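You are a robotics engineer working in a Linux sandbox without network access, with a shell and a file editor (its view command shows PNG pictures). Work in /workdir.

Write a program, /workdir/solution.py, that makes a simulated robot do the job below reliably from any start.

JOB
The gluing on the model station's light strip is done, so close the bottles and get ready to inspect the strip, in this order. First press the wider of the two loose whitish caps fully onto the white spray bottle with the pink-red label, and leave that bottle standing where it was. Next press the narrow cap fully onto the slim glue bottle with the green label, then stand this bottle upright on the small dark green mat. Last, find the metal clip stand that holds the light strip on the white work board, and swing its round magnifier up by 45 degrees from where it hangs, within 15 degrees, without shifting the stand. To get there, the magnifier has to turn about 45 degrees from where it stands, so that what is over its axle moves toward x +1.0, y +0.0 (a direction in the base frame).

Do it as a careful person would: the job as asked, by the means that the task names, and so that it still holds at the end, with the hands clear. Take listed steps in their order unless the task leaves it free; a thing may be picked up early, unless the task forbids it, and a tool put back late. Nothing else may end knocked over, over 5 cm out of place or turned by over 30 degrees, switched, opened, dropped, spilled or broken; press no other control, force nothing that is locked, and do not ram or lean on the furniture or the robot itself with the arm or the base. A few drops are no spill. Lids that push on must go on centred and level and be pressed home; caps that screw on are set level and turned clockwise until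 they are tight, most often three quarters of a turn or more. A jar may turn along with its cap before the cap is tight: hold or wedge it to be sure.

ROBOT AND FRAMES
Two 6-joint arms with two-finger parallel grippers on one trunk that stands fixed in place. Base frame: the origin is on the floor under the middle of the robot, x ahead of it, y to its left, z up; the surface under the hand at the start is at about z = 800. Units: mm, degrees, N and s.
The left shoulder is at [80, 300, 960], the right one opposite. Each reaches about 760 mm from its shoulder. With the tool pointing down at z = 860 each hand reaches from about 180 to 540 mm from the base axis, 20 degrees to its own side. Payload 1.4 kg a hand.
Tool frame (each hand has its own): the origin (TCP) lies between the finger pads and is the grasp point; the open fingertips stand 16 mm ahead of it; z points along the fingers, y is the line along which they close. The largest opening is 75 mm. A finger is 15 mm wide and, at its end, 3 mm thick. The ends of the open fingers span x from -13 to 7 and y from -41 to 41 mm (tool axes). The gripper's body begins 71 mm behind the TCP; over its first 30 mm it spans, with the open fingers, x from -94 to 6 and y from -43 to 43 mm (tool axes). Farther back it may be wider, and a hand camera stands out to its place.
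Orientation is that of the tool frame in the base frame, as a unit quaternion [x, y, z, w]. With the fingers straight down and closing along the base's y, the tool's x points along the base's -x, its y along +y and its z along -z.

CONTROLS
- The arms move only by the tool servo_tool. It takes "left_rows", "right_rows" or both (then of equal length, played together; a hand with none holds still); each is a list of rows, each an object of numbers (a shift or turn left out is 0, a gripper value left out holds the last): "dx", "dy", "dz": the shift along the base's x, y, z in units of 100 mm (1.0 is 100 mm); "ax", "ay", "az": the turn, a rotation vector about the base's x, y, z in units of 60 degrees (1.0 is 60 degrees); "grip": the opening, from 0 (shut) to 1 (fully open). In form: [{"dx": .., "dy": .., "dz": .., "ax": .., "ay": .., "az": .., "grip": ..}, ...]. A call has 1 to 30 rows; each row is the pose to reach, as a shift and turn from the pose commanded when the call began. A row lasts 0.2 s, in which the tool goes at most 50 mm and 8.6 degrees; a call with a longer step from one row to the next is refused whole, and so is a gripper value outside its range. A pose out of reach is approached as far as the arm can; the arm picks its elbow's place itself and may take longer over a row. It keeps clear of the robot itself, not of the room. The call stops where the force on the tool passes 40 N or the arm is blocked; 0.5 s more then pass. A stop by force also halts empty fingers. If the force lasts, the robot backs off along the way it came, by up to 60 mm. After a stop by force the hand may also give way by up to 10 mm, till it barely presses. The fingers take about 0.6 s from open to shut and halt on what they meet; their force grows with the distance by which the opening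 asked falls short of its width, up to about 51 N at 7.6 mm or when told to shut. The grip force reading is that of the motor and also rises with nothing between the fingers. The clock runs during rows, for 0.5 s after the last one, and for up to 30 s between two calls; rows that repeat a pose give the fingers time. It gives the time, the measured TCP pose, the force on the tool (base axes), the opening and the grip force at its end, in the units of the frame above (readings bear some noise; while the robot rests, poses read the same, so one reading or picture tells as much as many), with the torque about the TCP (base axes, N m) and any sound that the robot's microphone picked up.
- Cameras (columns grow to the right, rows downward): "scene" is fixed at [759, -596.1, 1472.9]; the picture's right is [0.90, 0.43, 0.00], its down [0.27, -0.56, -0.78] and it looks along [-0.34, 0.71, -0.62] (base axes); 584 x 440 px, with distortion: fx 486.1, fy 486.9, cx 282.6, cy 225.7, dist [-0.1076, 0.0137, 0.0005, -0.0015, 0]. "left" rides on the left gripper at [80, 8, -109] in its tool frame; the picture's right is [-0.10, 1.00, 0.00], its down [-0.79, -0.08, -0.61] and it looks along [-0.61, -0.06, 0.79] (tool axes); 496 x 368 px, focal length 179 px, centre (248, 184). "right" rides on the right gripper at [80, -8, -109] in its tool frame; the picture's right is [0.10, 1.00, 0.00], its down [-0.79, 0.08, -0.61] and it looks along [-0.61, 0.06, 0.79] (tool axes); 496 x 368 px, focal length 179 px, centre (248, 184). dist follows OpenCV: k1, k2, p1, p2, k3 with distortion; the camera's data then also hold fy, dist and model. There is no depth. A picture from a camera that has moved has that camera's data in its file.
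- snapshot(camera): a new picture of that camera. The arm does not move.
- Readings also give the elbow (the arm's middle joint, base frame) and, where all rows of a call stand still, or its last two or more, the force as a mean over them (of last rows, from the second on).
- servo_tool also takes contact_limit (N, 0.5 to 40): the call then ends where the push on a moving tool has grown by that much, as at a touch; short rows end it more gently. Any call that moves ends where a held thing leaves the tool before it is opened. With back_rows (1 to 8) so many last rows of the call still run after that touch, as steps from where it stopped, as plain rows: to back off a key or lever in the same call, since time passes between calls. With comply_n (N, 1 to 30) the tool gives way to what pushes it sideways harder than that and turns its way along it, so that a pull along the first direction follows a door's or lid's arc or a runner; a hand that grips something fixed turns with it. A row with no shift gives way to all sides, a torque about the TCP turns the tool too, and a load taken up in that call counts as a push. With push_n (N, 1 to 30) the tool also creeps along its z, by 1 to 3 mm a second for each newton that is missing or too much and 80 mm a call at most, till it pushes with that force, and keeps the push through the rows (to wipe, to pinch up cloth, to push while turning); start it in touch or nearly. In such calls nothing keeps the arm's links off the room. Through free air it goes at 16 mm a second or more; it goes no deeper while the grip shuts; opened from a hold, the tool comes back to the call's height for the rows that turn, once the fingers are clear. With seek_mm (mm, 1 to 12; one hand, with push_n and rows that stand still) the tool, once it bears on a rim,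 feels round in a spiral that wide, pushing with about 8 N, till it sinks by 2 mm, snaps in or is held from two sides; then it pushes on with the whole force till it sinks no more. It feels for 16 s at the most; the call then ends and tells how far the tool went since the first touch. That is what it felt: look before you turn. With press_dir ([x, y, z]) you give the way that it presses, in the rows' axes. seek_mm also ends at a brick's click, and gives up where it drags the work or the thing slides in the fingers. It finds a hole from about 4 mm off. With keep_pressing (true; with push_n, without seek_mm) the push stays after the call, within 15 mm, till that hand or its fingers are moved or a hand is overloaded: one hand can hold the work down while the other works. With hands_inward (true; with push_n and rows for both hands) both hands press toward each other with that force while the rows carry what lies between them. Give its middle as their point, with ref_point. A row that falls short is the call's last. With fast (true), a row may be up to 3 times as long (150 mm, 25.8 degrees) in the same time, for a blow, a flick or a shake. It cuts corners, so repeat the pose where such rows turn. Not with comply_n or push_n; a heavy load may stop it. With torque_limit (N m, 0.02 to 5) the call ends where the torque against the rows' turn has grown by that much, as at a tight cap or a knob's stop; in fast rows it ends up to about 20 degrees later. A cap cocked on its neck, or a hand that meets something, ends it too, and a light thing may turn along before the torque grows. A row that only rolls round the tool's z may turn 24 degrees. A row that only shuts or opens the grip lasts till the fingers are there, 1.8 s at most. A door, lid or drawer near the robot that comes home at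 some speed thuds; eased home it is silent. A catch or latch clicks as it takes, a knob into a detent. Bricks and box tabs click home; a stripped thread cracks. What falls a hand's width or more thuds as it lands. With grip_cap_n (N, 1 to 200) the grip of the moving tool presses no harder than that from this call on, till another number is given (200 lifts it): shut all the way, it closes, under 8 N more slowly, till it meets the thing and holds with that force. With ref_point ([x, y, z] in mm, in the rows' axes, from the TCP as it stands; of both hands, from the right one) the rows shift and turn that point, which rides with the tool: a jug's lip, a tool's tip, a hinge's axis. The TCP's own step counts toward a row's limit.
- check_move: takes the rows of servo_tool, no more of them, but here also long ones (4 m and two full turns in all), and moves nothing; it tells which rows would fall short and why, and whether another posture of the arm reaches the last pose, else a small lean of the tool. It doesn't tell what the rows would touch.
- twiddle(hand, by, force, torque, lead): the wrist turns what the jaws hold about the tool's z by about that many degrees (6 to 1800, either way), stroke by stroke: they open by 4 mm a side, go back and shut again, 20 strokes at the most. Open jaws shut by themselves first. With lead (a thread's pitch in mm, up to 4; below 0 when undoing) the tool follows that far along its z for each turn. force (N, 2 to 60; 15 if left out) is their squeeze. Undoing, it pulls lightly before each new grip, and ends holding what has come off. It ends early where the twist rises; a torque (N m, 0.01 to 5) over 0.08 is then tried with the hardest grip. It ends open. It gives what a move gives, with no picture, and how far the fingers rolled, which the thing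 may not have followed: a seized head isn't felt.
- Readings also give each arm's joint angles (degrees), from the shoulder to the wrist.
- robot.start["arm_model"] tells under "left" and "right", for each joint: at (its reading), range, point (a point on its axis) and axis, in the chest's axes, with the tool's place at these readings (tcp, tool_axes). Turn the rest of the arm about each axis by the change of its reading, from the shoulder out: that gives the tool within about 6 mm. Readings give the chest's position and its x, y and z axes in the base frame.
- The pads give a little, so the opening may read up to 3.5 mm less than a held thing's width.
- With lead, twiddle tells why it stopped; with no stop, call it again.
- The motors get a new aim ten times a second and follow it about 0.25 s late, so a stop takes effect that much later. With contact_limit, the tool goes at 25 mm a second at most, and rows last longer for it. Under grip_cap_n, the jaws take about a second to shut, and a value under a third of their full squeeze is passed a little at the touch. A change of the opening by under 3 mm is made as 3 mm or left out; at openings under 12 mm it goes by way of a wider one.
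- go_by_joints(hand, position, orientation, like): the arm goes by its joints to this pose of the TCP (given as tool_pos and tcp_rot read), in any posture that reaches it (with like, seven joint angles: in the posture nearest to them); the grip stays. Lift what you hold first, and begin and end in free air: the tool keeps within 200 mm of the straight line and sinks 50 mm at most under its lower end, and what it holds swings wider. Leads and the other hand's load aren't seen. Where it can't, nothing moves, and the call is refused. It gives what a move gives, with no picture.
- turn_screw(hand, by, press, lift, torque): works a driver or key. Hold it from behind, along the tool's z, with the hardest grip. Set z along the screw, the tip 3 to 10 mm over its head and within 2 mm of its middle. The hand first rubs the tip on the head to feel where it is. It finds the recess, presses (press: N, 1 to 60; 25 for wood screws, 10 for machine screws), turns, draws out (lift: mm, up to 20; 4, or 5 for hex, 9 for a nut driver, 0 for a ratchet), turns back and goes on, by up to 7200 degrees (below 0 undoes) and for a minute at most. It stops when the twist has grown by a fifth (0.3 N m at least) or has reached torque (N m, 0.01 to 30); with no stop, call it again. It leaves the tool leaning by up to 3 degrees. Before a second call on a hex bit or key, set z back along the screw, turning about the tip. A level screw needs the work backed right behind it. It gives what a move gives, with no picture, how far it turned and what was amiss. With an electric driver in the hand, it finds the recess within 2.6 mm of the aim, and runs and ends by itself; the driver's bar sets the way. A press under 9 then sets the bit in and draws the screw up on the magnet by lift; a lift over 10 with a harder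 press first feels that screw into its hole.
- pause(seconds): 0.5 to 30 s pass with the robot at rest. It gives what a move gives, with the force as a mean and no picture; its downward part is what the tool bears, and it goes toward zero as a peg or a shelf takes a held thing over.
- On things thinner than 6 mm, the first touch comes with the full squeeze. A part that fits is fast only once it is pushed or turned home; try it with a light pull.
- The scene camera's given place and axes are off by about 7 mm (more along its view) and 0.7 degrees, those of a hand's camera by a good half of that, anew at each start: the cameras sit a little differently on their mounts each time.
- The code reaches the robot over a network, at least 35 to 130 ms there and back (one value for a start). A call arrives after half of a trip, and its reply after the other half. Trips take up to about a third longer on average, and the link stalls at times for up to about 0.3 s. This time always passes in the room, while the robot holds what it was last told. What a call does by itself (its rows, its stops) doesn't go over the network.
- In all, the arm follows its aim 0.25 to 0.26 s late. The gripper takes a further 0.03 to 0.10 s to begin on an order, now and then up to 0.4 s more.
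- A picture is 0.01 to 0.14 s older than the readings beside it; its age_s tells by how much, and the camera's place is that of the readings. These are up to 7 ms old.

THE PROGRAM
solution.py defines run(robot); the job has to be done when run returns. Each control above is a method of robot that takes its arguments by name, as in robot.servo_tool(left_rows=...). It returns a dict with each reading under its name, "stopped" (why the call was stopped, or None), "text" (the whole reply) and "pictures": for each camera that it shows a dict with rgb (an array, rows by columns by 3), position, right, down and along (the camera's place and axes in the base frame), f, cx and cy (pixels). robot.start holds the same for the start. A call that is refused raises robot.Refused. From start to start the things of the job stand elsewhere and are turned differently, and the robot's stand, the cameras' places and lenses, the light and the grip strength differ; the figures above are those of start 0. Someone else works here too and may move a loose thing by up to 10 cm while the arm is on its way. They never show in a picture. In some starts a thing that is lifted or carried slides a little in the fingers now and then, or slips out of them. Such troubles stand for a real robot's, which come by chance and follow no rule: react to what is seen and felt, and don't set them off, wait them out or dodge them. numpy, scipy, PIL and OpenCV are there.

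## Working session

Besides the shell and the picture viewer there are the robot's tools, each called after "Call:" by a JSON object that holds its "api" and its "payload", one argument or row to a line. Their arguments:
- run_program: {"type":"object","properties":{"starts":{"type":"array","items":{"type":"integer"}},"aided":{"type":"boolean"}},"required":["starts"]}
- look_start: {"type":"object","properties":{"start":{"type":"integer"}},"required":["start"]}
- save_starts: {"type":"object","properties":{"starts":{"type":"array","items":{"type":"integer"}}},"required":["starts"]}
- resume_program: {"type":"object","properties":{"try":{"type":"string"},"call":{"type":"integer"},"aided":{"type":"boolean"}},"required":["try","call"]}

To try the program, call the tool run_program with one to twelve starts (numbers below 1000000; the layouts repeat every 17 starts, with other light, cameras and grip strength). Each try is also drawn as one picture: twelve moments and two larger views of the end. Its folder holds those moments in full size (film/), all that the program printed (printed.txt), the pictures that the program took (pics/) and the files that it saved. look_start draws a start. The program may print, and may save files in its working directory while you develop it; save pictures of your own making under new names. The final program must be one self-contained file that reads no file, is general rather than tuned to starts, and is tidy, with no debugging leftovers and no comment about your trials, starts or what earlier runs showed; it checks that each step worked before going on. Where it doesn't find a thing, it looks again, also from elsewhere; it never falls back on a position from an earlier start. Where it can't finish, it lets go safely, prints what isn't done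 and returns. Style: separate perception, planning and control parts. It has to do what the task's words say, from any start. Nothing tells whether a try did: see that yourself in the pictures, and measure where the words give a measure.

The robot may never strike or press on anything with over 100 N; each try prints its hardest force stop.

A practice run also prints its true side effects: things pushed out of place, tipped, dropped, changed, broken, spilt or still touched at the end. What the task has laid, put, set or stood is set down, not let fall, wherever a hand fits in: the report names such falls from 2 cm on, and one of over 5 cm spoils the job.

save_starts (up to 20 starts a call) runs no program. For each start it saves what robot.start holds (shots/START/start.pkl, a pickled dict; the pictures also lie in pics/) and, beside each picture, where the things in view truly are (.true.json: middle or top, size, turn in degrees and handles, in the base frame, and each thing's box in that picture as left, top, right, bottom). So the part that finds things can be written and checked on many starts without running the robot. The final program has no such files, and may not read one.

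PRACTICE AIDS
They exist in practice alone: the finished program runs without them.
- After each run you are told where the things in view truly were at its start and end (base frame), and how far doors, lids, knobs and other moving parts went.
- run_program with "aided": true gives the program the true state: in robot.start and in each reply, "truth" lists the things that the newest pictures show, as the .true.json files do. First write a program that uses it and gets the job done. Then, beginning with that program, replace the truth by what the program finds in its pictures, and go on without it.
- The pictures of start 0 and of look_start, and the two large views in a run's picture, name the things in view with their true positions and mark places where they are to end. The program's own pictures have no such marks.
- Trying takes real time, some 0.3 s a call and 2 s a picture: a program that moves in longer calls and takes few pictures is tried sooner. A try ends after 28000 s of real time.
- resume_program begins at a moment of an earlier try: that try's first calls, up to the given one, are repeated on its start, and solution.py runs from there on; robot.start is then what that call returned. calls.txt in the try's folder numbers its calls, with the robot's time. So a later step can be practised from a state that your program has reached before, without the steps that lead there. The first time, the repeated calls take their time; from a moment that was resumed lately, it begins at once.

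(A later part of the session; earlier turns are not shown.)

```bash
cd /workdir && ls src tools && wc -l src/* && cat src/22_fit.py
```

```text
src:
00_head.py
10_things.py
20_view.py
22_fit.py
24_finger.py
26_bench.py
30_plan.py
40_arm.py
50_job.py

tools:
base.py
base2.py
build.sh
calib.py
dev.py
e1.py
e10.py
e11.py
e12.py
e2.py
e3.py
e4.py
e5.py
e6.py
e7.py
e8.py
e9.py
fr.py
hooks.py
kin.py
logger.py
manh.py
mkalign.py
mont.py
pf.py
rect.py
rev.py
show.py
sub.py
summ.py
sw.sh
t1.py
t10.py
t11.py
t12.py
t13.py
t14.py
t15.py
t16.py
t17.py
t18.py
t19.py
t2.py
t20.py
t21.py
t22.py
t23.py
t24.py
t25.py
t26.py
t27.py
t28.py
t29.py
t3.py
t30.py
t31.py
t32.py
t33.py
t34.py
t35.py
t4.py
t40.py
t41.py
t42.py
t43.py
t44.py
t45.py
t46.py
t47.py
t48.py
t5.py
t6.py
t7.py
t8.py
t9.py
tr.sh
   74 src/00_head.py
  170 src/10_things.py
   98 src/20_view.py
  273 src/22_fit.py
   53 src/24_finger.py
   76 src/26_bench.py
  315 src/30_plan.py
  221 src/40_arm.py
  448 src/50_job.py
 1728 total


def find_edges(view, image, pixels, normals, reach):
    """Along each normal, the offset to the steepest fall of the image near the pixel, and that fall."""
    steps = np.arange(-reach - 1, reach + 1.01, 0.25)
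    lines = pixels[:, None] + steps[:, None] * normals[:, None]
    sideways = (normals @ [[0, 1], [-1, 0]])[:, None]
    profile = sum(sample(image, lines + k * sideways) for k in (-0.7, 0, 0.7)) / 3
    fall = profile[:, :-4] - profile[:, 4:]
    left, middle, right, steps = fall[:, :-2], fall[:, 1:-1], fall[:, 2:], steps[3:-3]
    merit = np.where((middle >= left) & (middle > right), middle * np.exp(-0.5 * (steps / reach) ** 2), -1)
    best = (np.arange(len(pixels)), merit.argmax(1))
    offset = steps[best[1]] + 0.125 * (left - right)[best] / np.minimum((left - 2 * middle + right)[best], -1e-6)
    found = (merit[best] > 0) & view.sees(pixels)
    return np.where(found, offset, 0), np.where(found, middle[best], 0)


def shift_jacobian(view, points, normals):
    """Pixels moved along the normals for each millimetre that the points shift."""
    moved = view.project(points[:, None] + 1e-3 * np.eye(3)) - view.project(points)[:, None]
    return (moved * normals[:, None]).sum(-1) / 1e-3


def robust_step(jacobian, offsets, strengths, reach, prior_sd, prior_step):
    """One outlier-proof least-squares step: the step, each edge's weight, and the covariance."""
    prior = (0.5 / np.asarray(prior_sd)) ** 2
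    step = np.zeros(jacobian.shape[1])
    for width in (reach, reach / 2, reach / 3, reach / 3, reach / 3):
        misfit = (offsets - jacobian @ step) / max(0.6, width)
        weights = np.clip((strengths - 2.5) / 6, 0, 1) / (1 + misfit ** 2) ** 2
        information = jacobian.T @ (jacobian * weights[:, None]) + np.diag(prior)
        step = np.linalg.solve(information, jacobian.T @ (weights * offsets) + prior * prior_step)
    return step, weights, 0.25 * np.linalg.inv(information)


def best_shift(view, slope, points, normals, shifts):
    """The shift of an outline that lays it best on falling edges, and its score."""
    scores = []
    for batch in np.array_split(shifts, 1 + len(shifts) // 2000):
        values, visible = view.lookup(slope, view.project(points + batch[:, None]))
        scores.append(-((values * normals).sum(-1) * visible).sum(1) / np.maximum(visible.sum(1), 0.6 * len(points)))
    scores = np.concatenate(scores)
    return shifts[scores.argmax()], float(scores.max())


def search_grid(view, centre, reach):
    """Shifts up to reach: a pixel and a half apart across the line of sight, four percent apart along it."""
    sight = centre - view.position
    across = unit(np.cross(sight, view.rotation[:, 1]))
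    ticks = span(reach, 1.5 * view.scale_at(centre))
    axes = [across, unit(np.cross(across, sight)), unit(sight)]
    return lattice(ticks, ticks, span(reach, 0.04 * length(sight))) @ axes


def coarse_outline(view, body):
    step = max(1.5 * view.scale_at(body.middle), body.shape.height / 20)
    points, normals = body.shape.outline(body.foot, body.axis, view.position, step)
    return points, view.flatten(normals)


def fit_body(view, guess, search=0.0, tilt_sd=2.0, shift_sd=(30.0, 30.0, 30.0)):
    """Fit a pale body's outline to a picture, starting within search mm of it."""
    shape, middle, axis, swell = guess.shape, guess.middle, guess.axis, 0.0
    for reach in (search, search / 4) if search else ():
        outline = coarse_outline(view, Body(shape, middle - axis * shape.height / 2, axis))
        middle = middle + best_shift(view, view.slope, *outline, search_grid(view, middle, reach))[0]
    for reach in (4, 3, 3, 2, 2, 1.5, 1.5):
        step = max(1.5 * view.scale_at(middle), shape.height / 150)
        points, normals = shape.outline(middle - axis * shape.height / 2, axis, view.position, step)
        normals = view.flatten(normals)
        pixels = view.project(points) + swell * normals
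        offsets, strengths = find_edges(view, view.pale, pixels, normals, reach)
        shifting = shift_jacobian(view, points, normals)
        jacobian = np.c_[shifting, np.radians(np.cross(points - middle, shifting)), np.ones(len(points))]
        prior_sd = np.r_[shift_sd, tilt_sd * np.ones(3), 0.15]
        back = np.r_[guess.middle - middle, np.degrees(np.cross(axis, guess.axis)), -swell]
        change, weights, covariance = robust_step(jacobian, offsets, strengths, reach, prior_sd, back)
        middle, axis, swell = middle + change[:3], turn(change[3:6]) @ axis, swell + change[6]
    visible = view.sees(pixels)
    quality = weights.sum() / max(visible.sum(), 0.4 * len(pixels))
    found = Body(shape, middle - axis * shape.height / 2, axis, quality, visible.mean(), covariance[3:5, 3:5])
    found.uv, found.w = pixels, weights  # DEV
    return found


def line_field(view):
    """At each pixel, the doubled direction across lines and edges of either sign, scaled by how distinct they are."""
    tones = cv2.GaussianBlur(np.log(view.colour + 20), (0, 0), 0.6)
    gx, gy = cv2.Sobel(tones, cv2.CV_32F, 1, 0) / 8, cv2.Sobel(tones, cv2.CV_32F, 0, 1) / 8
    tensor = np.dstack([(gx * gx - gy * gy).mean(-1), (2 * gx * gy).mean(-1), (gx * gx + gy * gy).mean(-1)])
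    tensor = cv2.GaussianBlur(tensor, (0, 0), 1.0)
    return tensor[..., :2] / (tensor[..., 2:] + 0.03 ** 2)


def doubled(directions):
    """Directions in the picture at twice their angle, so that opposite ones become the same."""
    x, y = np.moveaxis(directions, -1, 0)
    return np.stack([x * x - y * y, 2 * x * y], -1)


def fit_in_clutter(view, known, search):
    """Fit a standing bottle by edges of either sign, for when it is not paler than all that lies behind it."""
    field, best, half = line_field(view), known, known.shape.height / 2
    for leans, reach, fineness in (([0.0], search, 2), (span(3, 1.0), 3.0, 3)):
        shifts, fits = search_grid(view, best.middle, fineness * reach) / fineness, []
        for lean in leans:
            axis = turn(lean * unit(level(known.middle - view.position))) @ UP
            body = Body(known.shape, best.middle - half * axis, axis)
            points, normals = coarse_outline(view, body)
            weights = 1 + 3 * np.abs(normals[:, 1:])  # its ends and shoulders tell its distance
            shift, score = best_shift(view, field, points, -doubled(normals) * weights / weights.mean(), shifts)
            fits.append(Body(known.shape, body.middle + shift - half * UP, UP, score, view.share_seen(body)))
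        best = max(fits, key=lambda fit: fit.quality)
    return best


def fit_held(view, held):
    """Fit a cap between the jaws, where it can only move in the pads' plane, to a view in tool axes; or None."""
    fits = (fit_body(view, held, search, tilt_sd=(0.5, 8.0, 0.5), shift_sd=(4.0, 0.3, 4.0)) for search in (0.0, 10.0))
    return next((fit for fit in fits if fit.quality > 0.58), None)


def scan_bench(view, shape, middle, reach, tile=50.0):
    """The best match of a standing shape in each tile of the bench around a point, best first."""
    matches = []
    for offset in lattice(span(reach[0] - tile / 2, tile), span(reach[1] - tile / 2, tile), [0.0]):
        body = Body(shape, level(middle) + offset + BENCH_HEIGHT * UP, UP)
        if view.depth(body.middle) > 60 and np.all(np.abs(view.project(body.middle) - view.centre) < 0.6 * view.size):
            ticks = span(tile / 2, max(1.1 * view.scale_at(body.middle), 1.3))
            shift, score = best_shift(view, view.slope, *coarse_outline(view, body), lattice(ticks, ticks, [0.0]))
            matches.append(Body(shape, body.foot + shift, UP, score))
    return sorted(matches, key=lambda match: -match.quality)


def match_near(view, scan, foot):
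    """The best match of a scan that may be the thing on this foot, given how little a picture tells of distance."""
    return next((match for match in scan if length(match.foot - foot) < 80
                 and length(view.project(match.foot) - view.project(foot)) < 16), None)


def locate(views, shape):
    """The place of a standing shape on which these pictures agree best, or None; and its match in each."""
    scans = [scan_bench(view, shape, BENCH_MIDDLE, BENCH_REACH) for view in views]
    best, best_support = None, 0.025
    for candidate in [match for scan in scans for match in scan[:4]]:
        near = [match_near(view, scan, candidate.foot) for view, scan in zip(views, scans)]
        support = sum(view.share_seen(match) * max(match.quality - 0.45, -0.15) / view.scale_at(match.middle)
                      for view, match in zip(views, near) if match)
        if support > best_support:
            best, best_support = near, support
    if best is None:
        return None, []
    matches = [match if match and match.quality > 0.4 else None for match in best]
    weights = [(match.quality - 0.4) / view.scale_at(match.middle) ** 3
               for view, match in zip(views, matches) if match]
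    foot = np.average([match.foot for match in matches if match], 0, weights)
    return Body(shape, foot, UP, best_support), matches


def refind(view, known, reach):
    """A body that stands within reach of its known place, measured anew; or None."""
    for match in scan_bench(view, known.shape, known.foot, (reach, reach))[:3]:
        if match.quality > 0.3:
            body = fit_body(view, match, search=12.0, tilt_sd=4.0 if known.shape.is_bottle else 1.0)
            clear = body.quality > 0.45 or (body.quality > 0.3 and known.shape.is_bottle
                                            and fit_base(view, body).quality > 0.5)
            if clear and body.seen > 0.4 and abs(body.foot[2] - BENCH_HEIGHT) < 35:
                return body
    return None


def find_any_bottle(view, shapes):
    """The bottle that a picture shows best, measured in full; or None."""
    matches = [match for shape in shapes if shape.is_bottle
               for match in scan_bench(view, shape, BENCH_MIDDLE, BENCH_REACH)[:1]]
    bottles = [fit_body(view, match, search=25.0, tilt_sd=4.0) for match in matches]
    bottles = [bottle for bottle in bottles if bottle.quality > 0.55 and bottle.seen > 0.9 and bottle.tilt < 10
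               and abs(bottle.foot[2] - BENCH_HEIGHT) < 35]
    return min(bottles, key=lambda bottle: np.trace(bottle.tilt_covariance), default=None)


def mat_evidence(view, points):
    """For a grid of points: whether the picture is dark green there (1 or -1), and how it brightens along x and y."""
    pixels = view.project(points)
    red, green, blue = np.moveaxis(cv2.medianBlur(sample(view.colour, pixels), 5), -1, 0)
    dark_green = np.where((green > 1.05 * red) & (green > 1.02 * blue) & (green < 75), 1.0, -1.0)
    slope = edge_slope(100 * np.log(np.clip(green, 0, 90) + 10))
    return (np.dstack([dark_green, slope[..., ::-1]]) * view.sees(pixels)[..., None]).astype(np.float32)


def find_mat(view, least_score, cell=4.0):
    """The small dark green mat, or None. It is darker than what lies before and beside it."""
    xs, ys = span(BENCH_REACH[0] + 120, cell), span(BENCH_REACH[1] + 80, cell)
    points = (BENCH_MIDDLE + lattice(xs, ys, [MAT_THICKNESS])).reshape(len(xs), len(ys), 3)
    evidence = mat_evidence(view, points)
    ticks = span(length(MAT_SIZE) / 2 + cell, cell)
    offsets = lattice(ticks, ticks, [0.0]).reshape(len(ticks), len(ticks), 3)
    best, best_score = None, least_score
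    for yaw in range(-90, 90, 3):
        mat = Mat(np.zeros(3), heading(yaw + 90), heading(yaw))
        inside = np.clip(mat.margin(offsets) / cell + 0.5, 0, 1)
        outward = -np.dstack(np.gradient(inside)) * (offsets @ mat.across < MAT_SIZE[1] / 2 - 2 * cell)[..., None]
        kernel = np.dstack([inside / inside.sum(), outward / np.linalg.norm(outward, axis=-1).sum()])
        scores = sum(cv2.filter2D(evidence[..., k], -1, kernel[..., k], borderType=0) for k in range(3))
        if scores.max() > best_score:
            best_score = scores.max()
            best = Mat(points[scores > best_score - 0.02].mean(0), mat.along, mat.across)
            best.score = best_score  # DEV
    return best


def ring_scores(view, field, middles, normal, count=48):
    """For each middle, how well lines in the picture follow the rim of the magnifier's lens."""
    rim = circle(LENS_RADIUS, normal, count) + 0.4 * RING_THICKNESS * normal
    scores = []
    for batch in np.array_split(middles, 1 + len(middles) // 5000):
        pixels = view.project(batch[:, None] + rim)
        across = -doubled(unit(np.roll(pixels, 1, 1) - np.roll(pixels, -1, 1)))
        visible = view.sees(pixels)
        agreement = (sample(field, pixels) * across).sum(-1) * visible
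        scores.append(agreement.sum(1) / np.maximum(visible.sum(1), 0.8 * count))
    return np.concatenate(scores)


def fit_ring(view, guess, search):
    """The magnifier near a guess, at the same angle, and its score."""
    field = line_field(view)
    middles = guess.middle + search_grid(view, guess.middle, search)
    middle = middles[ring_scores(view, field, middles, guess.normal).argmax()]
    middles = middle + search_grid(view, middle, 20 * view.scale_at(middle)) / 4
    scores = ring_scores(view, field, middles, guess.normal, 96)
    weights = np.maximum(scores - 0.9 * scores.max(), 0) + 1e-9
    return Magnifier(guess.hinge + weights @ middles / weights.sum() - guess.middle, guess.angle), float(scores.max())


def find_magnifier(views, around, reach=(150.0, 180.0), cell=3.0):
    """The place of the hanging magnifier near a point on which these pictures agree best, and its score."""
    ticks = span(reach[0], cell), span(reach[1], cell), RING_HEIGHT + span(20, 5.0)
    middles, total = level(around) + lattice(*ticks), 0.0
    for view in views:
        scores = ring_scores(view, line_field(view), middles, RING_NORMAL, 32) * (view.depth(middles) > 120)
        total = total + maximum_filter(scores.reshape([len(tick) for tick in ticks]), (3, 3, 1))
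    guess = Magnifier(middles[total.argmax()] - RING_ARM)
    fits = [fit_ring(view, guess, 8.0) for view in views]
    return Magnifier(np.mean([ring.hinge for ring, _ in fits], 0)), float(np.mean([score for _, score in fits]))


def measure_swing(view, hinge):
    """The magnifier at the angle about a known hinge that matches a picture best, and its score."""
    field, matches = line_field(view), []
    for angle in np.arange(-6.0, 80.0, 2.0):
        ring = Magnifier(hinge, angle)
        outward = unit(ring.middle - hinge)
        axes = [outward, HINGE_AXIS, np.cross(HINGE_AXIS, outward)]
        middles = ring.middle + lattice(span(7.5, 1.5), span(7.5, 1.5), [-1.2, 0, 1.2]) @ axes
        matches.append((ring, float(ring_scores(view, field, middles, ring.normal).max())))
    return max(matches, key=lambda match: match[1])


def measure_stand_shift(before, after, ring):
    """How far the stand's dark foot has slid between two views from one place, the first of which shows this ring."""
    before = before.copy()
    before.cover(ring.middle + circle(RING_RADIUS + 4, ring.normal, 16))
    points = ring.hinge + STAND_FOOT + lattice(span(32, 2.0), span(36, 2.0), [0.0])
    points = points[before.sees(before.project(points))]

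    def pattern(view, shifts):
        tones = sample(np.log(view.colour.mean(-1) + 20), view.project(points + shifts[:, None]))
        return unit(tones - tones.mean(1, keepdims=True))

    shifts = lattice(span(36, 1.0), span(36, 1.0), [0.0])
    scores = pattern(after, shifts) @ pattern(before, np.zeros((1, 3)))[0]
    return shifts[scores.argmax()], float(scores.max())
```

```bash
cd /workdir && cat src/50_job.py
```

```text
class Job:
    """The steps of the job, each with its checks."""

    ATTEMPTS = 4
    CAP_GRIP, PRESS_GRIP, BOTTLE_GRIP, RING_GRIP = 22.0, 38.0, 12.0, 14.0
    # Places for the left hand to look round from, mirrored for the right: x, y, yaw and pitch.
    SURVEY_PLACES = [(340, 200, -20, 20), (450, 230, -45, 30), (290, 140, -30, 10), (330, 340, 10, 20)]

    def __init__(self, robot):
        self.robot = robot
        self.arms = [Arm(robot, "left"), Arm(robot, "right")]
        self.bench = Bench()
        self.surveys = 0
        self.taken_at = None  # the pose in which the last thing was gripped
        self.vantage = None

    def do(self):
        steps = [("find the things", self.find_station, self.start_over),
                 ("cap the spray bottle", lambda: self.close(SPRAY), self.start_over),
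                 ("cap the glue bottle", lambda: self.close(GLUE), self.start_over),
                 ("stand the glue bottle on the mat", self.stand_on_mat, self.start_over),
                 ("swing the magnifier up", self.raise_magnifier, self.clear_hands)]
        for arm in self.arms:
            arm.slide(level(arm.pose[0]) + LOOKOUT_HEIGHT * UP, tool_rotation(0, 10), step=20.0)
        for index, step in enumerate(steps):
            if not self.attempt(*step):
                print("Not done:", "; ".join(name for name, _, _ in steps[index:]))
                break
        else:
            print("All done.")
        self.attempt("clear the hands", self.clear_hands, self.clear_hands)

    def attempt(self, name, step, recover):
        """Try a step a few times, recovering after each setback. Tells whether it worked."""
        for count in range(self.ATTEMPTS):
            try:
                if count:
                    recover()
                step()
                return True
            except (Setback, ValueError) as setback:
                print(f"While trying to {name}: {setback}.")
                for arm in self.arms:
                    arm.failed_poses.append(arm.pose)
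        return False

    def start_over(self):
        self.clear_hands()
        self.survey()

    # ---- Moving about and looking ----

    def obstacles(self, arm, *ignored):
        other = next(other for other in self.arms if other is not arm)
        position, rotation = other.pose
        hand = [np.r_[point[:2], 2000, 75] for point in (position, position + rotation @ CAMERA_PLACE)]
        return np.vstack([self.bench.obstacles(*ignored), hand])

    def go(self, arm, pose, *ignored):
        arm.travel(pose, self.obstacles(arm, *ignored), 28.0 if arm.held is None else 16.0)

    def rest(self, *arms):
        for arm in arms:
            pose = np.array([310.0, 400.0 * arm.side, LOOKOUT_HEIGHT + 35]), tool_rotation(20 * arm.side, 20)
            if length(arm.pose[0] - pose[0]) > 30:
                self.go(arm, pose)

    def make_room_for(self, arm):
        self.rest(*[other for other in self.arms if other is not arm])

    def nearest_arm(self, point):
        """The arm that is nearest to a point, once the other is out of its way."""
        arm = min(self.arms, key=lambda arm: length(point - arm.base))
        self.make_room_for(arm)
        return arm

    def clear_hands(self):
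        for arm in self.arms:
            if arm.held is not None:
                self.put_aside(arm)
        self.rest(*self.arms)

    def scene_view(self):
        view = View(self.robot.snapshot(camera="scene")["pictures"]["scene"])
        for arm in self.arms:
            view.cover_spheres(arm.spheres())
        return view

    def survey(self):
        """Place all loose things and the mat, looking from one place after another while any is missing."""
        self.rest(*self.arms)
        views = [self.scene_view()]
        self.bench.mat = self.bench.mat or find_mat(views[0], 1.0)
        for _ in self.SURVEY_PLACES:
            x, y, yaw, pitch = self.SURVEY_PLACES[self.surveys % len(self.SURVEY_PLACES)]
            self.surveys += 1
            for arm in self.arms:
                arm.open_to(FULL_OPENING)
                self.go(arm, (np.array([x, y * arm.side, LOOKOUT_HEIGHT + 25]), tool_rotation(yaw * arm.side, pitch)))
                views.append(arm.look())
                bottle = find_any_bottle(views[-1], self.bench.shapes)
                if bottle is not None:
                    arm.learn_plumb(views[-1], bottle, doubt=1.2)
                self.bench.mat = self.bench.mat or find_mat(views[-1], 1.1)
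            self.rest(*self.arms)
            if not self.bench.locate_all(views[:1] + views[1:][-4:]) and self.bench.mat:
                return
        self.bench.mat = self.bench.mat or find_mat(self.scene_view(), 0.7)
        unseen = [shape.name for shape in self.bench.shapes if shape.name not in self.bench.bodies]
        if unseen or not self.bench.mat:
            raise Setback("could not find the " + " and the ".join(unseen or ["mat"]))

    def look_over(self, arm, name):
        """Bring a hand's camera over a thing, and measure it and all around it."""
        for _ in range(3):
            expected, distance = self.bench.bodies[name], 50.0 if arm.held is None else 10.0
            self.go(arm, plan_lookout(arm, expected.foot, distance, expected, self.bench.obstacles(name)))
            view, pose = arm.look(), arm.pose
            found = [self.bench.bodies[name] for name in self.bench.refresh(view)]
            bottles = [body for body in found if body.shape.is_bottle and body.quality > 0.45]
            if bottles:
                arm.learn_plumb(view, min(bottles, key=lambda bottle: np.trace(bottle.tilt_covariance)))
            for body in found:
                self.bench.put(Body(body.shape, body.relative_to(*pose).placed(*arm.pose).foot, UP))
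            if name not in [body.name for body in found]:
                raise Setback(f"the {name} is not where it was seen")
            if length(level(self.bench.bodies[name].foot - expected.foot)) < 35:
                return self.bench.bodies[name]
        raise Setback(f"the {name} does not stay in one place")

    def measure(self, arm, name, plumb=False, by_base=False):
        """Measure a standing thing from close by."""
        view, known = arm.look(), self.bench.bodies[name]
        self.bench.cover_others(view, name)
        if by_base:
            body = fit_base(view, known)
        else:
            body = fit_body(view, known, search=12.0, tilt_sd=2.0 if known.shape.is_bottle else 0.5)
        if body.quality < (0.25 if by_base else 0.4) or body.seen < 0.2 or length(body.foot - known.foot) > 25:
            raise Setback(f"the {name} is not where it was")
        if plumb:
            body = arm.learn_plumb(view, body)
        self.bench.put(Body(body.shape, body.foot, UP))
        return body

    # ---- Picking up and setting down ----

    def pick(self, arm, name, rotation, heights, width, force):
        """Come down on a thing by these heights of the tool over its foot, grip it and lift it."""
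        body = self.bench.bodies[name]
        arm.open_to(opening_for(body.shape))
        self.go(arm, grip_pose(body.foot, heights[0], rotation))
        try:
            body = self.straddle(arm, name, rotation, heights)
            arm.shut(force)
            if abs(arm.opening - width) > 3.5:
                raise Setback(f"the jaws did not close on the {name}")
        except Setback:
            arm.open_to(opening_for(body.shape))
            arm.back_out()
            raise
        seen = Body(body.shape, body.foot, UP).relative_to(*arm.pose)
        arm.held, arm.held_width = Body(body.shape, seen.foot * [1, 0, 1], unit(seen.axis * [1, 0, 1])), arm.opening
        self.bench.take(name)
        self.taken_at = arm.pose
        arm.slide(arm.pose[0] + 20 * UP)
        arm.look()

    def straddle(self, arm, name, rotation, heights):
        """Lower the open jaws round a thing, measuring it at each height. Returns it as last measured."""
        by_base = self.bench.bodies[name].shape.is_bottle
        for height in heights[1:]:
            arm.slide(*grip_pose(self.measure(arm, name, by_base=by_base).foot, height, rotation))
        for tolerance in (1.5, 1.5, 2.0, 2.0, 3.0, 3.0):
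            body = self.measure(arm, name, by_base=by_base)
            position = grip_pose(body.foot, heights[-1], rotation)[0]
            if length((position - arm.pose[0]) * [1, 1, 0.7]) < tolerance * (1.5 if by_base else 1.0):
                return body
            arm.slide(position, rotation, step=1.0)
        raise Setback(f"the jaws do not get round the {name}")

    def set_down(self, arm, surface):
        """Lower the held thing until the surface bears it, and let it go."""
        (position, rotation), stalls = arm.pose, 0
        while stalls < 2:
            if arm.load_lost or arm.load.foot[2] < surface - 25:
                raise Setback(f"nothing bears the {arm.held.name}")
            height = arm.pose[0][2]
            position = position - 3 * UP
            arm.slide(position, rotation, step=1.5)
            progress, lag = height - arm.pose[0][2], arm.pose[0][2] - position[2]
            stalls = stalls + 1 if progress < 1.5 and lag > 4.5 or lag > 12 else 0
        arm.slide(arm.pose[0] - 1.5 * UP)
        self.bench.put(Body(arm.held.shape, arm.load.foot, UP))
        self.let_go(arm)

    def let_go(self, arm):
        arm.open_to(opening_for(arm.held.shape))
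        arm.slide(arm.pose[0] + 30 * UP, step=8.0)

    def put_aside(self, arm):
        """Put the held thing back where it was taken, unless it has slipped out."""
        arm.play([arm.aim] * 2)
        if arm.load_lost:
            self.bench.put(Body(arm.held.shape, level(arm.load.foot) + BENCH_HEIGHT * UP, UP))
            self.let_go(arm)
        else:
            self.go(arm, shifted(self.taken_at, 20 * UP))
            self.set_down(arm, arm.held.placed(*self.taken_at).foot[2])

    # ---- The steps ----

    def find_station(self):
        if not self.surveys:
            self.survey()
        mat = self.bench.mat
        for along in (160, -160, 400, -400):
            point = mat.middle + along * mat.along
            arm, views = self.nearest_arm(point), []
            for distance, yaw in ((100.0, arm.bearing(point)), (130.0, RING_YAW)):
                self.go(arm, plan_ring_view(arm, point, distance, yaw))
                views.append(arm.look())
            magnifier, score = find_magnifier(views, point)
            if score > 0.5:
                self.bench.magnifier = magnifier
                return
        raise Setback("could not find the magnifier")

    def close(self, closure):
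        """Press a cap onto its bottle, and see that the bottle still stands."""
        name = closure.bottle.name
        if closure.cap.name in self.bench.bodies:
            arm, pitch = self.choose_arm(closure)
            self.fetch_cap(arm, closure, pitch)
            self.fit_cap(arm, closure, pitch)
            self.bench.put(Body(closure.bottle.topped_by(closure.cap, closure.seat), self.bench.bodies[name].foot, UP))
            self.let_go(arm)
            self.measure(arm, name)
        else:
            self.look_over(self.nearest_arm(self.bench.bodies[name].foot), name)

    def choose_arm(self, closure):
        """The arm and the pitch for putting a cap on, as planned after that arm has looked the cap and bottle over."""
        arm, pitch = plan_capping(self.arms, closure, self.bench)
        for _ in range(3):
            self.make_room_for(arm)
            for shape in (closure.bottle, closure.cap):
                self.look_over(arm, shape.name)
            looker, (arm, pitch) = arm, plan_capping(self.arms, closure, self.bench, favoured=arm)
            if arm is looker:
                return arm, pitch
        raise Setback(f"neither hand has the {closure.cap.name} in good reach")

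    def fetch_cap(self, arm, closure, pitch):
        cap = self.bench.bodies[closure.cap.name]
        rotation = plan_cap_pick(arm, cap, closure, pitch, self.obstacles(arm, cap.name))[1]
        if rotation is None:
            raise Setback(f"the {arm.name} hand cannot get at the {cap.name}")
        heights = [closure.grip_height + rise for rise in (28, 12, 0)]
        self.pick(arm, cap.name, rotation, heights, closure.grip_width, self.CAP_GRIP)

    def fit_cap(self, arm, closure, pitch):
        """Bring the held cap down on its bottle until it snaps home, correcting the aim by where it lands."""
        bottle = self.look_over(arm, closure.bottle.name)
        rotation = plan_cap_press(arm, bottle, closure, pitch, self.obstacles(arm, bottle.name))[1]
        if rotation is None:
            raise Setback(f"the {arm.name} hand cannot get at the {bottle.name}")
        self.go(arm, arm.pose_for_load(bottle.point(closure.bottle.height + 18), rotation))
        error = np.zeros(3)
        for ahead in (0.0, 0.0, 0.0, -2.5, 2.5, -5.0, 5.0):
            offset = error + ahead * unit(level(rotation[:, 2]))
            try:
                foot = self.centre_cap(arm, closure, rotation, offset)
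                if self.lower_cap(arm, closure, rotation, foot) and self.seat_cap(arm, closure, rotation, foot):
                    return
                error = error + ledge_error(arm, closure, foot)
            except Setback:
                self.lift_cap(arm, closure)
                raise
            self.lift_cap(arm, closure)
        raise Setback(f"the {closure.cap.name} does not go down on its bottle")

    def centre_cap(self, arm, closure, rotation, offset):
        """Bring the held cap just over its bottle, taken to stand off by this offset. Returns the bottle's foot."""
        top = closure.bottle.height
        for tolerance in (0.0, 1.3, 1.3, 1.5, 1.5, 2.0, 2.5, 3.0, 3.5):
            bottle = self.measure(arm, closure.bottle.name, plumb=True)
            foot = bottle.point(top) + offset - top * UP
            miss = foot + top * UP - arm.load.foot
            if length(level(miss)) < tolerance and miss[2] > -11:
                return foot
            arm.slide(*arm.pose_for_load(foot + (top + (7 if tolerance else 10)) * UP, rotation), step=2.0)
        raise Setback(f"the {closure.cap.name} does not come to rest over its bottle")

    def lower_cap(self, arm, closure, rotation, foot):
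        """Lower the centred cap to just over its seat. Tells whether its way was free."""
        top = closure.bottle.height
        for height in np.linspace(top + 2, closure.seat + 7, 1 + round((top - closure.seat - 5) / 4)):
            pose = arm.pose_for_load(foot + height * UP, rotation)
            arm.slide(*pose, step=2.0)
            if arm.pose[0][2] - pose[0][2] > 5.5 or length(arm.pose[0] - pose[0]) > 7.5:
                return False
        return True

    def lift_cap(self, arm, closure):
        """Take the held cap straight up, clear of its bottle."""
        clear = self.bench.bodies[closure.bottle.name].point(closure.bottle.height + 16)
        arm.slide(arm.pose[0] + max(clear[2] - arm.load.foot[2], 0) * UP)

    def seat_cap(self, arm, closure, rotation, foot):
        """Press the lowered cap home; while its rim catches on the neck, raise it a little and try close by."""
        forward = yaw_of(rotation[:, 2])
        for nudge in (0.0 * UP, *(1.5 * heading(forward + direction) for direction in (180, 60, -60))):
            if self.press(arm, foot + closure.seat * UP):
                return True
            foot = foot + ledge_error(arm, closure, foot)
            for height in (11, 7):
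                arm.slide(*arm.pose_for_load(foot + nudge + (closure.seat + height) * UP, rotation), step=2.0)
        return self.press(arm, foot + closure.seat * UP)

    def press(self, arm, seat):
        """Press ever harder while the cap is down at its seat, then ease off. Tells whether it went home."""
        start, rotation = arm.pose
        lead = np.clip(arm.aim - arm.joints, -arm.FRICTION_LAG, arm.FRICTION_LAG)
        arm.sounds.clear()
        for force in np.arange(2.0, PRESS_LIMIT + 1, 2.0):
            snapped = arm.sounds[-1:] == ["snap"]
            if force == 12 and not snapped:
                arm.shut(self.PRESS_GRIP)
            arm.push((level(start) + arm.pose[0][2] * UP, rotation), lead, force)
            gap = arm.load.foot[2] - seat[2]
            if snapped or gap > (8.0 if force < 6 else 4.5) or length(level(arm.pose[0] - start)) > 9:
                break
        bottomed = force == PRESS_LIMIT and abs(gap) < 1.5
        for force in np.arange(force - 4, 0, -4):
            arm.push((level(start) + arm.pose[0][2] * UP, rotation), 0.0, force)
        arm.push(arm.pose, 0.0, 0.0)
        return arm.sounds[-1:] == ["snap"] or bottomed

    def stand_on_mat(self):
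        """Carry the glue bottle to the mat, by way of a place between the hands if no hand reaches both well."""
        name, bench = GLUE.bottle.name, self.bench
        if self.stands_on_mat(name):
            return
        taker = min(self.arms, key=lambda arm: length(bench.mat.middle - arm.base))
        if (length(level(bench.bodies[name].foot - taker.base)) > EASY_REACH + 30
                and plan_carry(self.arms, bench.bodies[name], mat_spots(bench.mat), bench.obstacles(name))[0] > 40):
            self.carry(name, lambda: relay_spots(bench.bodies[name], taker, bench))
        self.carry(name, lambda: mat_spots(bench.mat))
        if not self.stands_on_mat(name):
            raise Setback(f"the {name} does not stand wholly on the mat")

    def stands_on_mat(self, name):
        bench = self.bench
        if bench.mat.margin(bench.bodies[name].foot) < -15:
            return False
        arm = self.nearest_arm(bench.mat.middle)
        bottle = self.look_over(arm, name)
        bench.mat = find_mat(arm.look(), 1.1) or bench.mat
        return bench.mat.margin(bottle.foot) > bottle.shape.radius + 3

    def carry(self, name, spots):
        """Stand a bottle on the best of the spots that this function gives."""
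        _, arm, pitch = plan_carry(self.arms, self.bench.bodies[name], spots(), self.bench.obstacles(name))
        if arm is None:
            raise Setback(f"no hand can carry the {name}")
        self.make_room_for(arm)
        if length(level(self.bench.mat.middle - arm.base)) < 690:
            self.go(arm, plan_lookout(arm, self.bench.mat.middle))
            self.bench.mat = find_mat(arm.look(), 1.1) or self.bench.mat
        bottle, obstacles = self.look_over(arm, name), self.obstacles(arm, name)
        rotation = plan_bottle_grip(arm, bottle, pitch, obstacles)[1]
        _, foot, final_rotation = plan_spot(arm, bottle.shape, pitch, spots(), obstacles)
        if rotation is None or foot is None:
            raise Setback(f"the {arm.name} hand cannot carry the {name}")
        heights = [CARRY_GRIP_HEIGHT + rise for rise in (30, 0)]
        self.pick(arm, name, rotation, heights, 2 * bottle.shape.radius - 1, self.BOTTLE_GRIP)
        self.go(arm, arm.pose_for_load(foot + 22 * UP, final_rotation))
        arm.look()
        self.set_down(arm, foot[2])

    def raise_magnifier(self):
        """Swing the magnifier up stroke by stroke, checking its angle and its stand's place after each."""
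        arm = self.nearest_arm(self.bench.magnifier.middle)
        arm.open_to(FULL_OPENING)
        ring, shift = self.inspect_magnifier(arm) if self.vantage else (self.take_vantage(arm), np.zeros(3))
        for tolerance in (6, 6, 6, 6, 7, 7, 8, 9, 10, 12):
            self.swing(arm, ring, SWING + SWING_SLACK * np.clip((SWING - ring.angle) / 6, -1, 1), -shift)
            ring, shift = self.inspect_magnifier(arm)
            if abs(ring.angle - SWING) < tolerance and length(shift) < tolerance + 2:
                return
        raise Setback("the magnifier does not stay at its angle with its stand in place")

    def take_vantage(self, arm):
        """Note how the untouched magnifier and its stand look from one pose. Returns the magnifier."""
        for _ in range(2):
            pose = plan_ring_view(arm, self.bench.magnifier.middle, 110.0, RING_YAW + 8)
            self.go(arm, pose)
            view = arm.look()
            ring, score = fit_ring(view, self.bench.magnifier, 25.0)
            if score > 0.42:
                self.bench.magnifier, self.vantage = ring, Vantage(pose, view, ring, np.zeros(3))
                return ring
            self.find_station()
        raise Setback("the magnifier is not where it was")

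    def inspect_magnifier(self, arm):
        """The magnifier as it now looks from the vantage, and how far its stand has slid."""
        self.go(arm, self.vantage.pose)
        view = arm.look()
        shift, likeness = measure_stand_shift(self.vantage.view, view, self.vantage.ring)
        ring, score = measure_swing(view, self.vantage.ring.hinge + shift)
        if likeness < 0.5 or score < 0.42:
            raise Setback("the magnifier's stand is not where it was")
        self.bench.magnifier = ring
        return ring, shift

    def swing(self, arm, seen, goal, drag):
        """Take the magnifier by its rim and turn it about its hinge, as far toward the goal as one stroke goes."""
        ring = Magnifier(seen.hinge + self.vantage.parallax, seen.angle)
        rotation = plan_ring_grip(arm, ring, goal, self.obstacles(arm))
        self.go(arm, ring_grip_pose(ring, rotation, 65.0))
        try:
            for back in (35, 18, 0):
                found, score = fit_ring(arm.look(), ring, 8.0 if self.vantage.parallax.any() else 15.0)
                if score > 0.55:
                    ring = found
                elif not self.vantage.parallax.any():
                    raise Setback("lost sight of the magnifier")
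                arm.slide(*ring_grip_pose(ring, rotation, back))
            self.vantage.parallax = ring.hinge - seen.hinge
            arm.shut(self.RING_GRIP)
            if abs(arm.opening - 2 * RING_RADIUS) > 4:
                raise Setback("the jaws did not close on the magnifier")
            gripped = (ring.middle - arm.pose[0]) @ arm.pose[1]
            for angle, pose in plan_stroke(arm, arm.pose, ring, goal, drag):
                arm.follow([pose], loaded=True)
                ring = Magnifier(ring.hinge, angle).moved_to(arm.pose[0] + arm.pose[1] @ gripped)
        finally:
            self.bench.magnifier = ring
            arm.open_to(FULL_OPENING)
            arm.slide(*ring_grip_pose(ring, turn(10 * -arm.pose[1][:, 1]) @ arm.pose[1], 65.0), step=8.0)


def run(robot):
    Job(robot).do()
```

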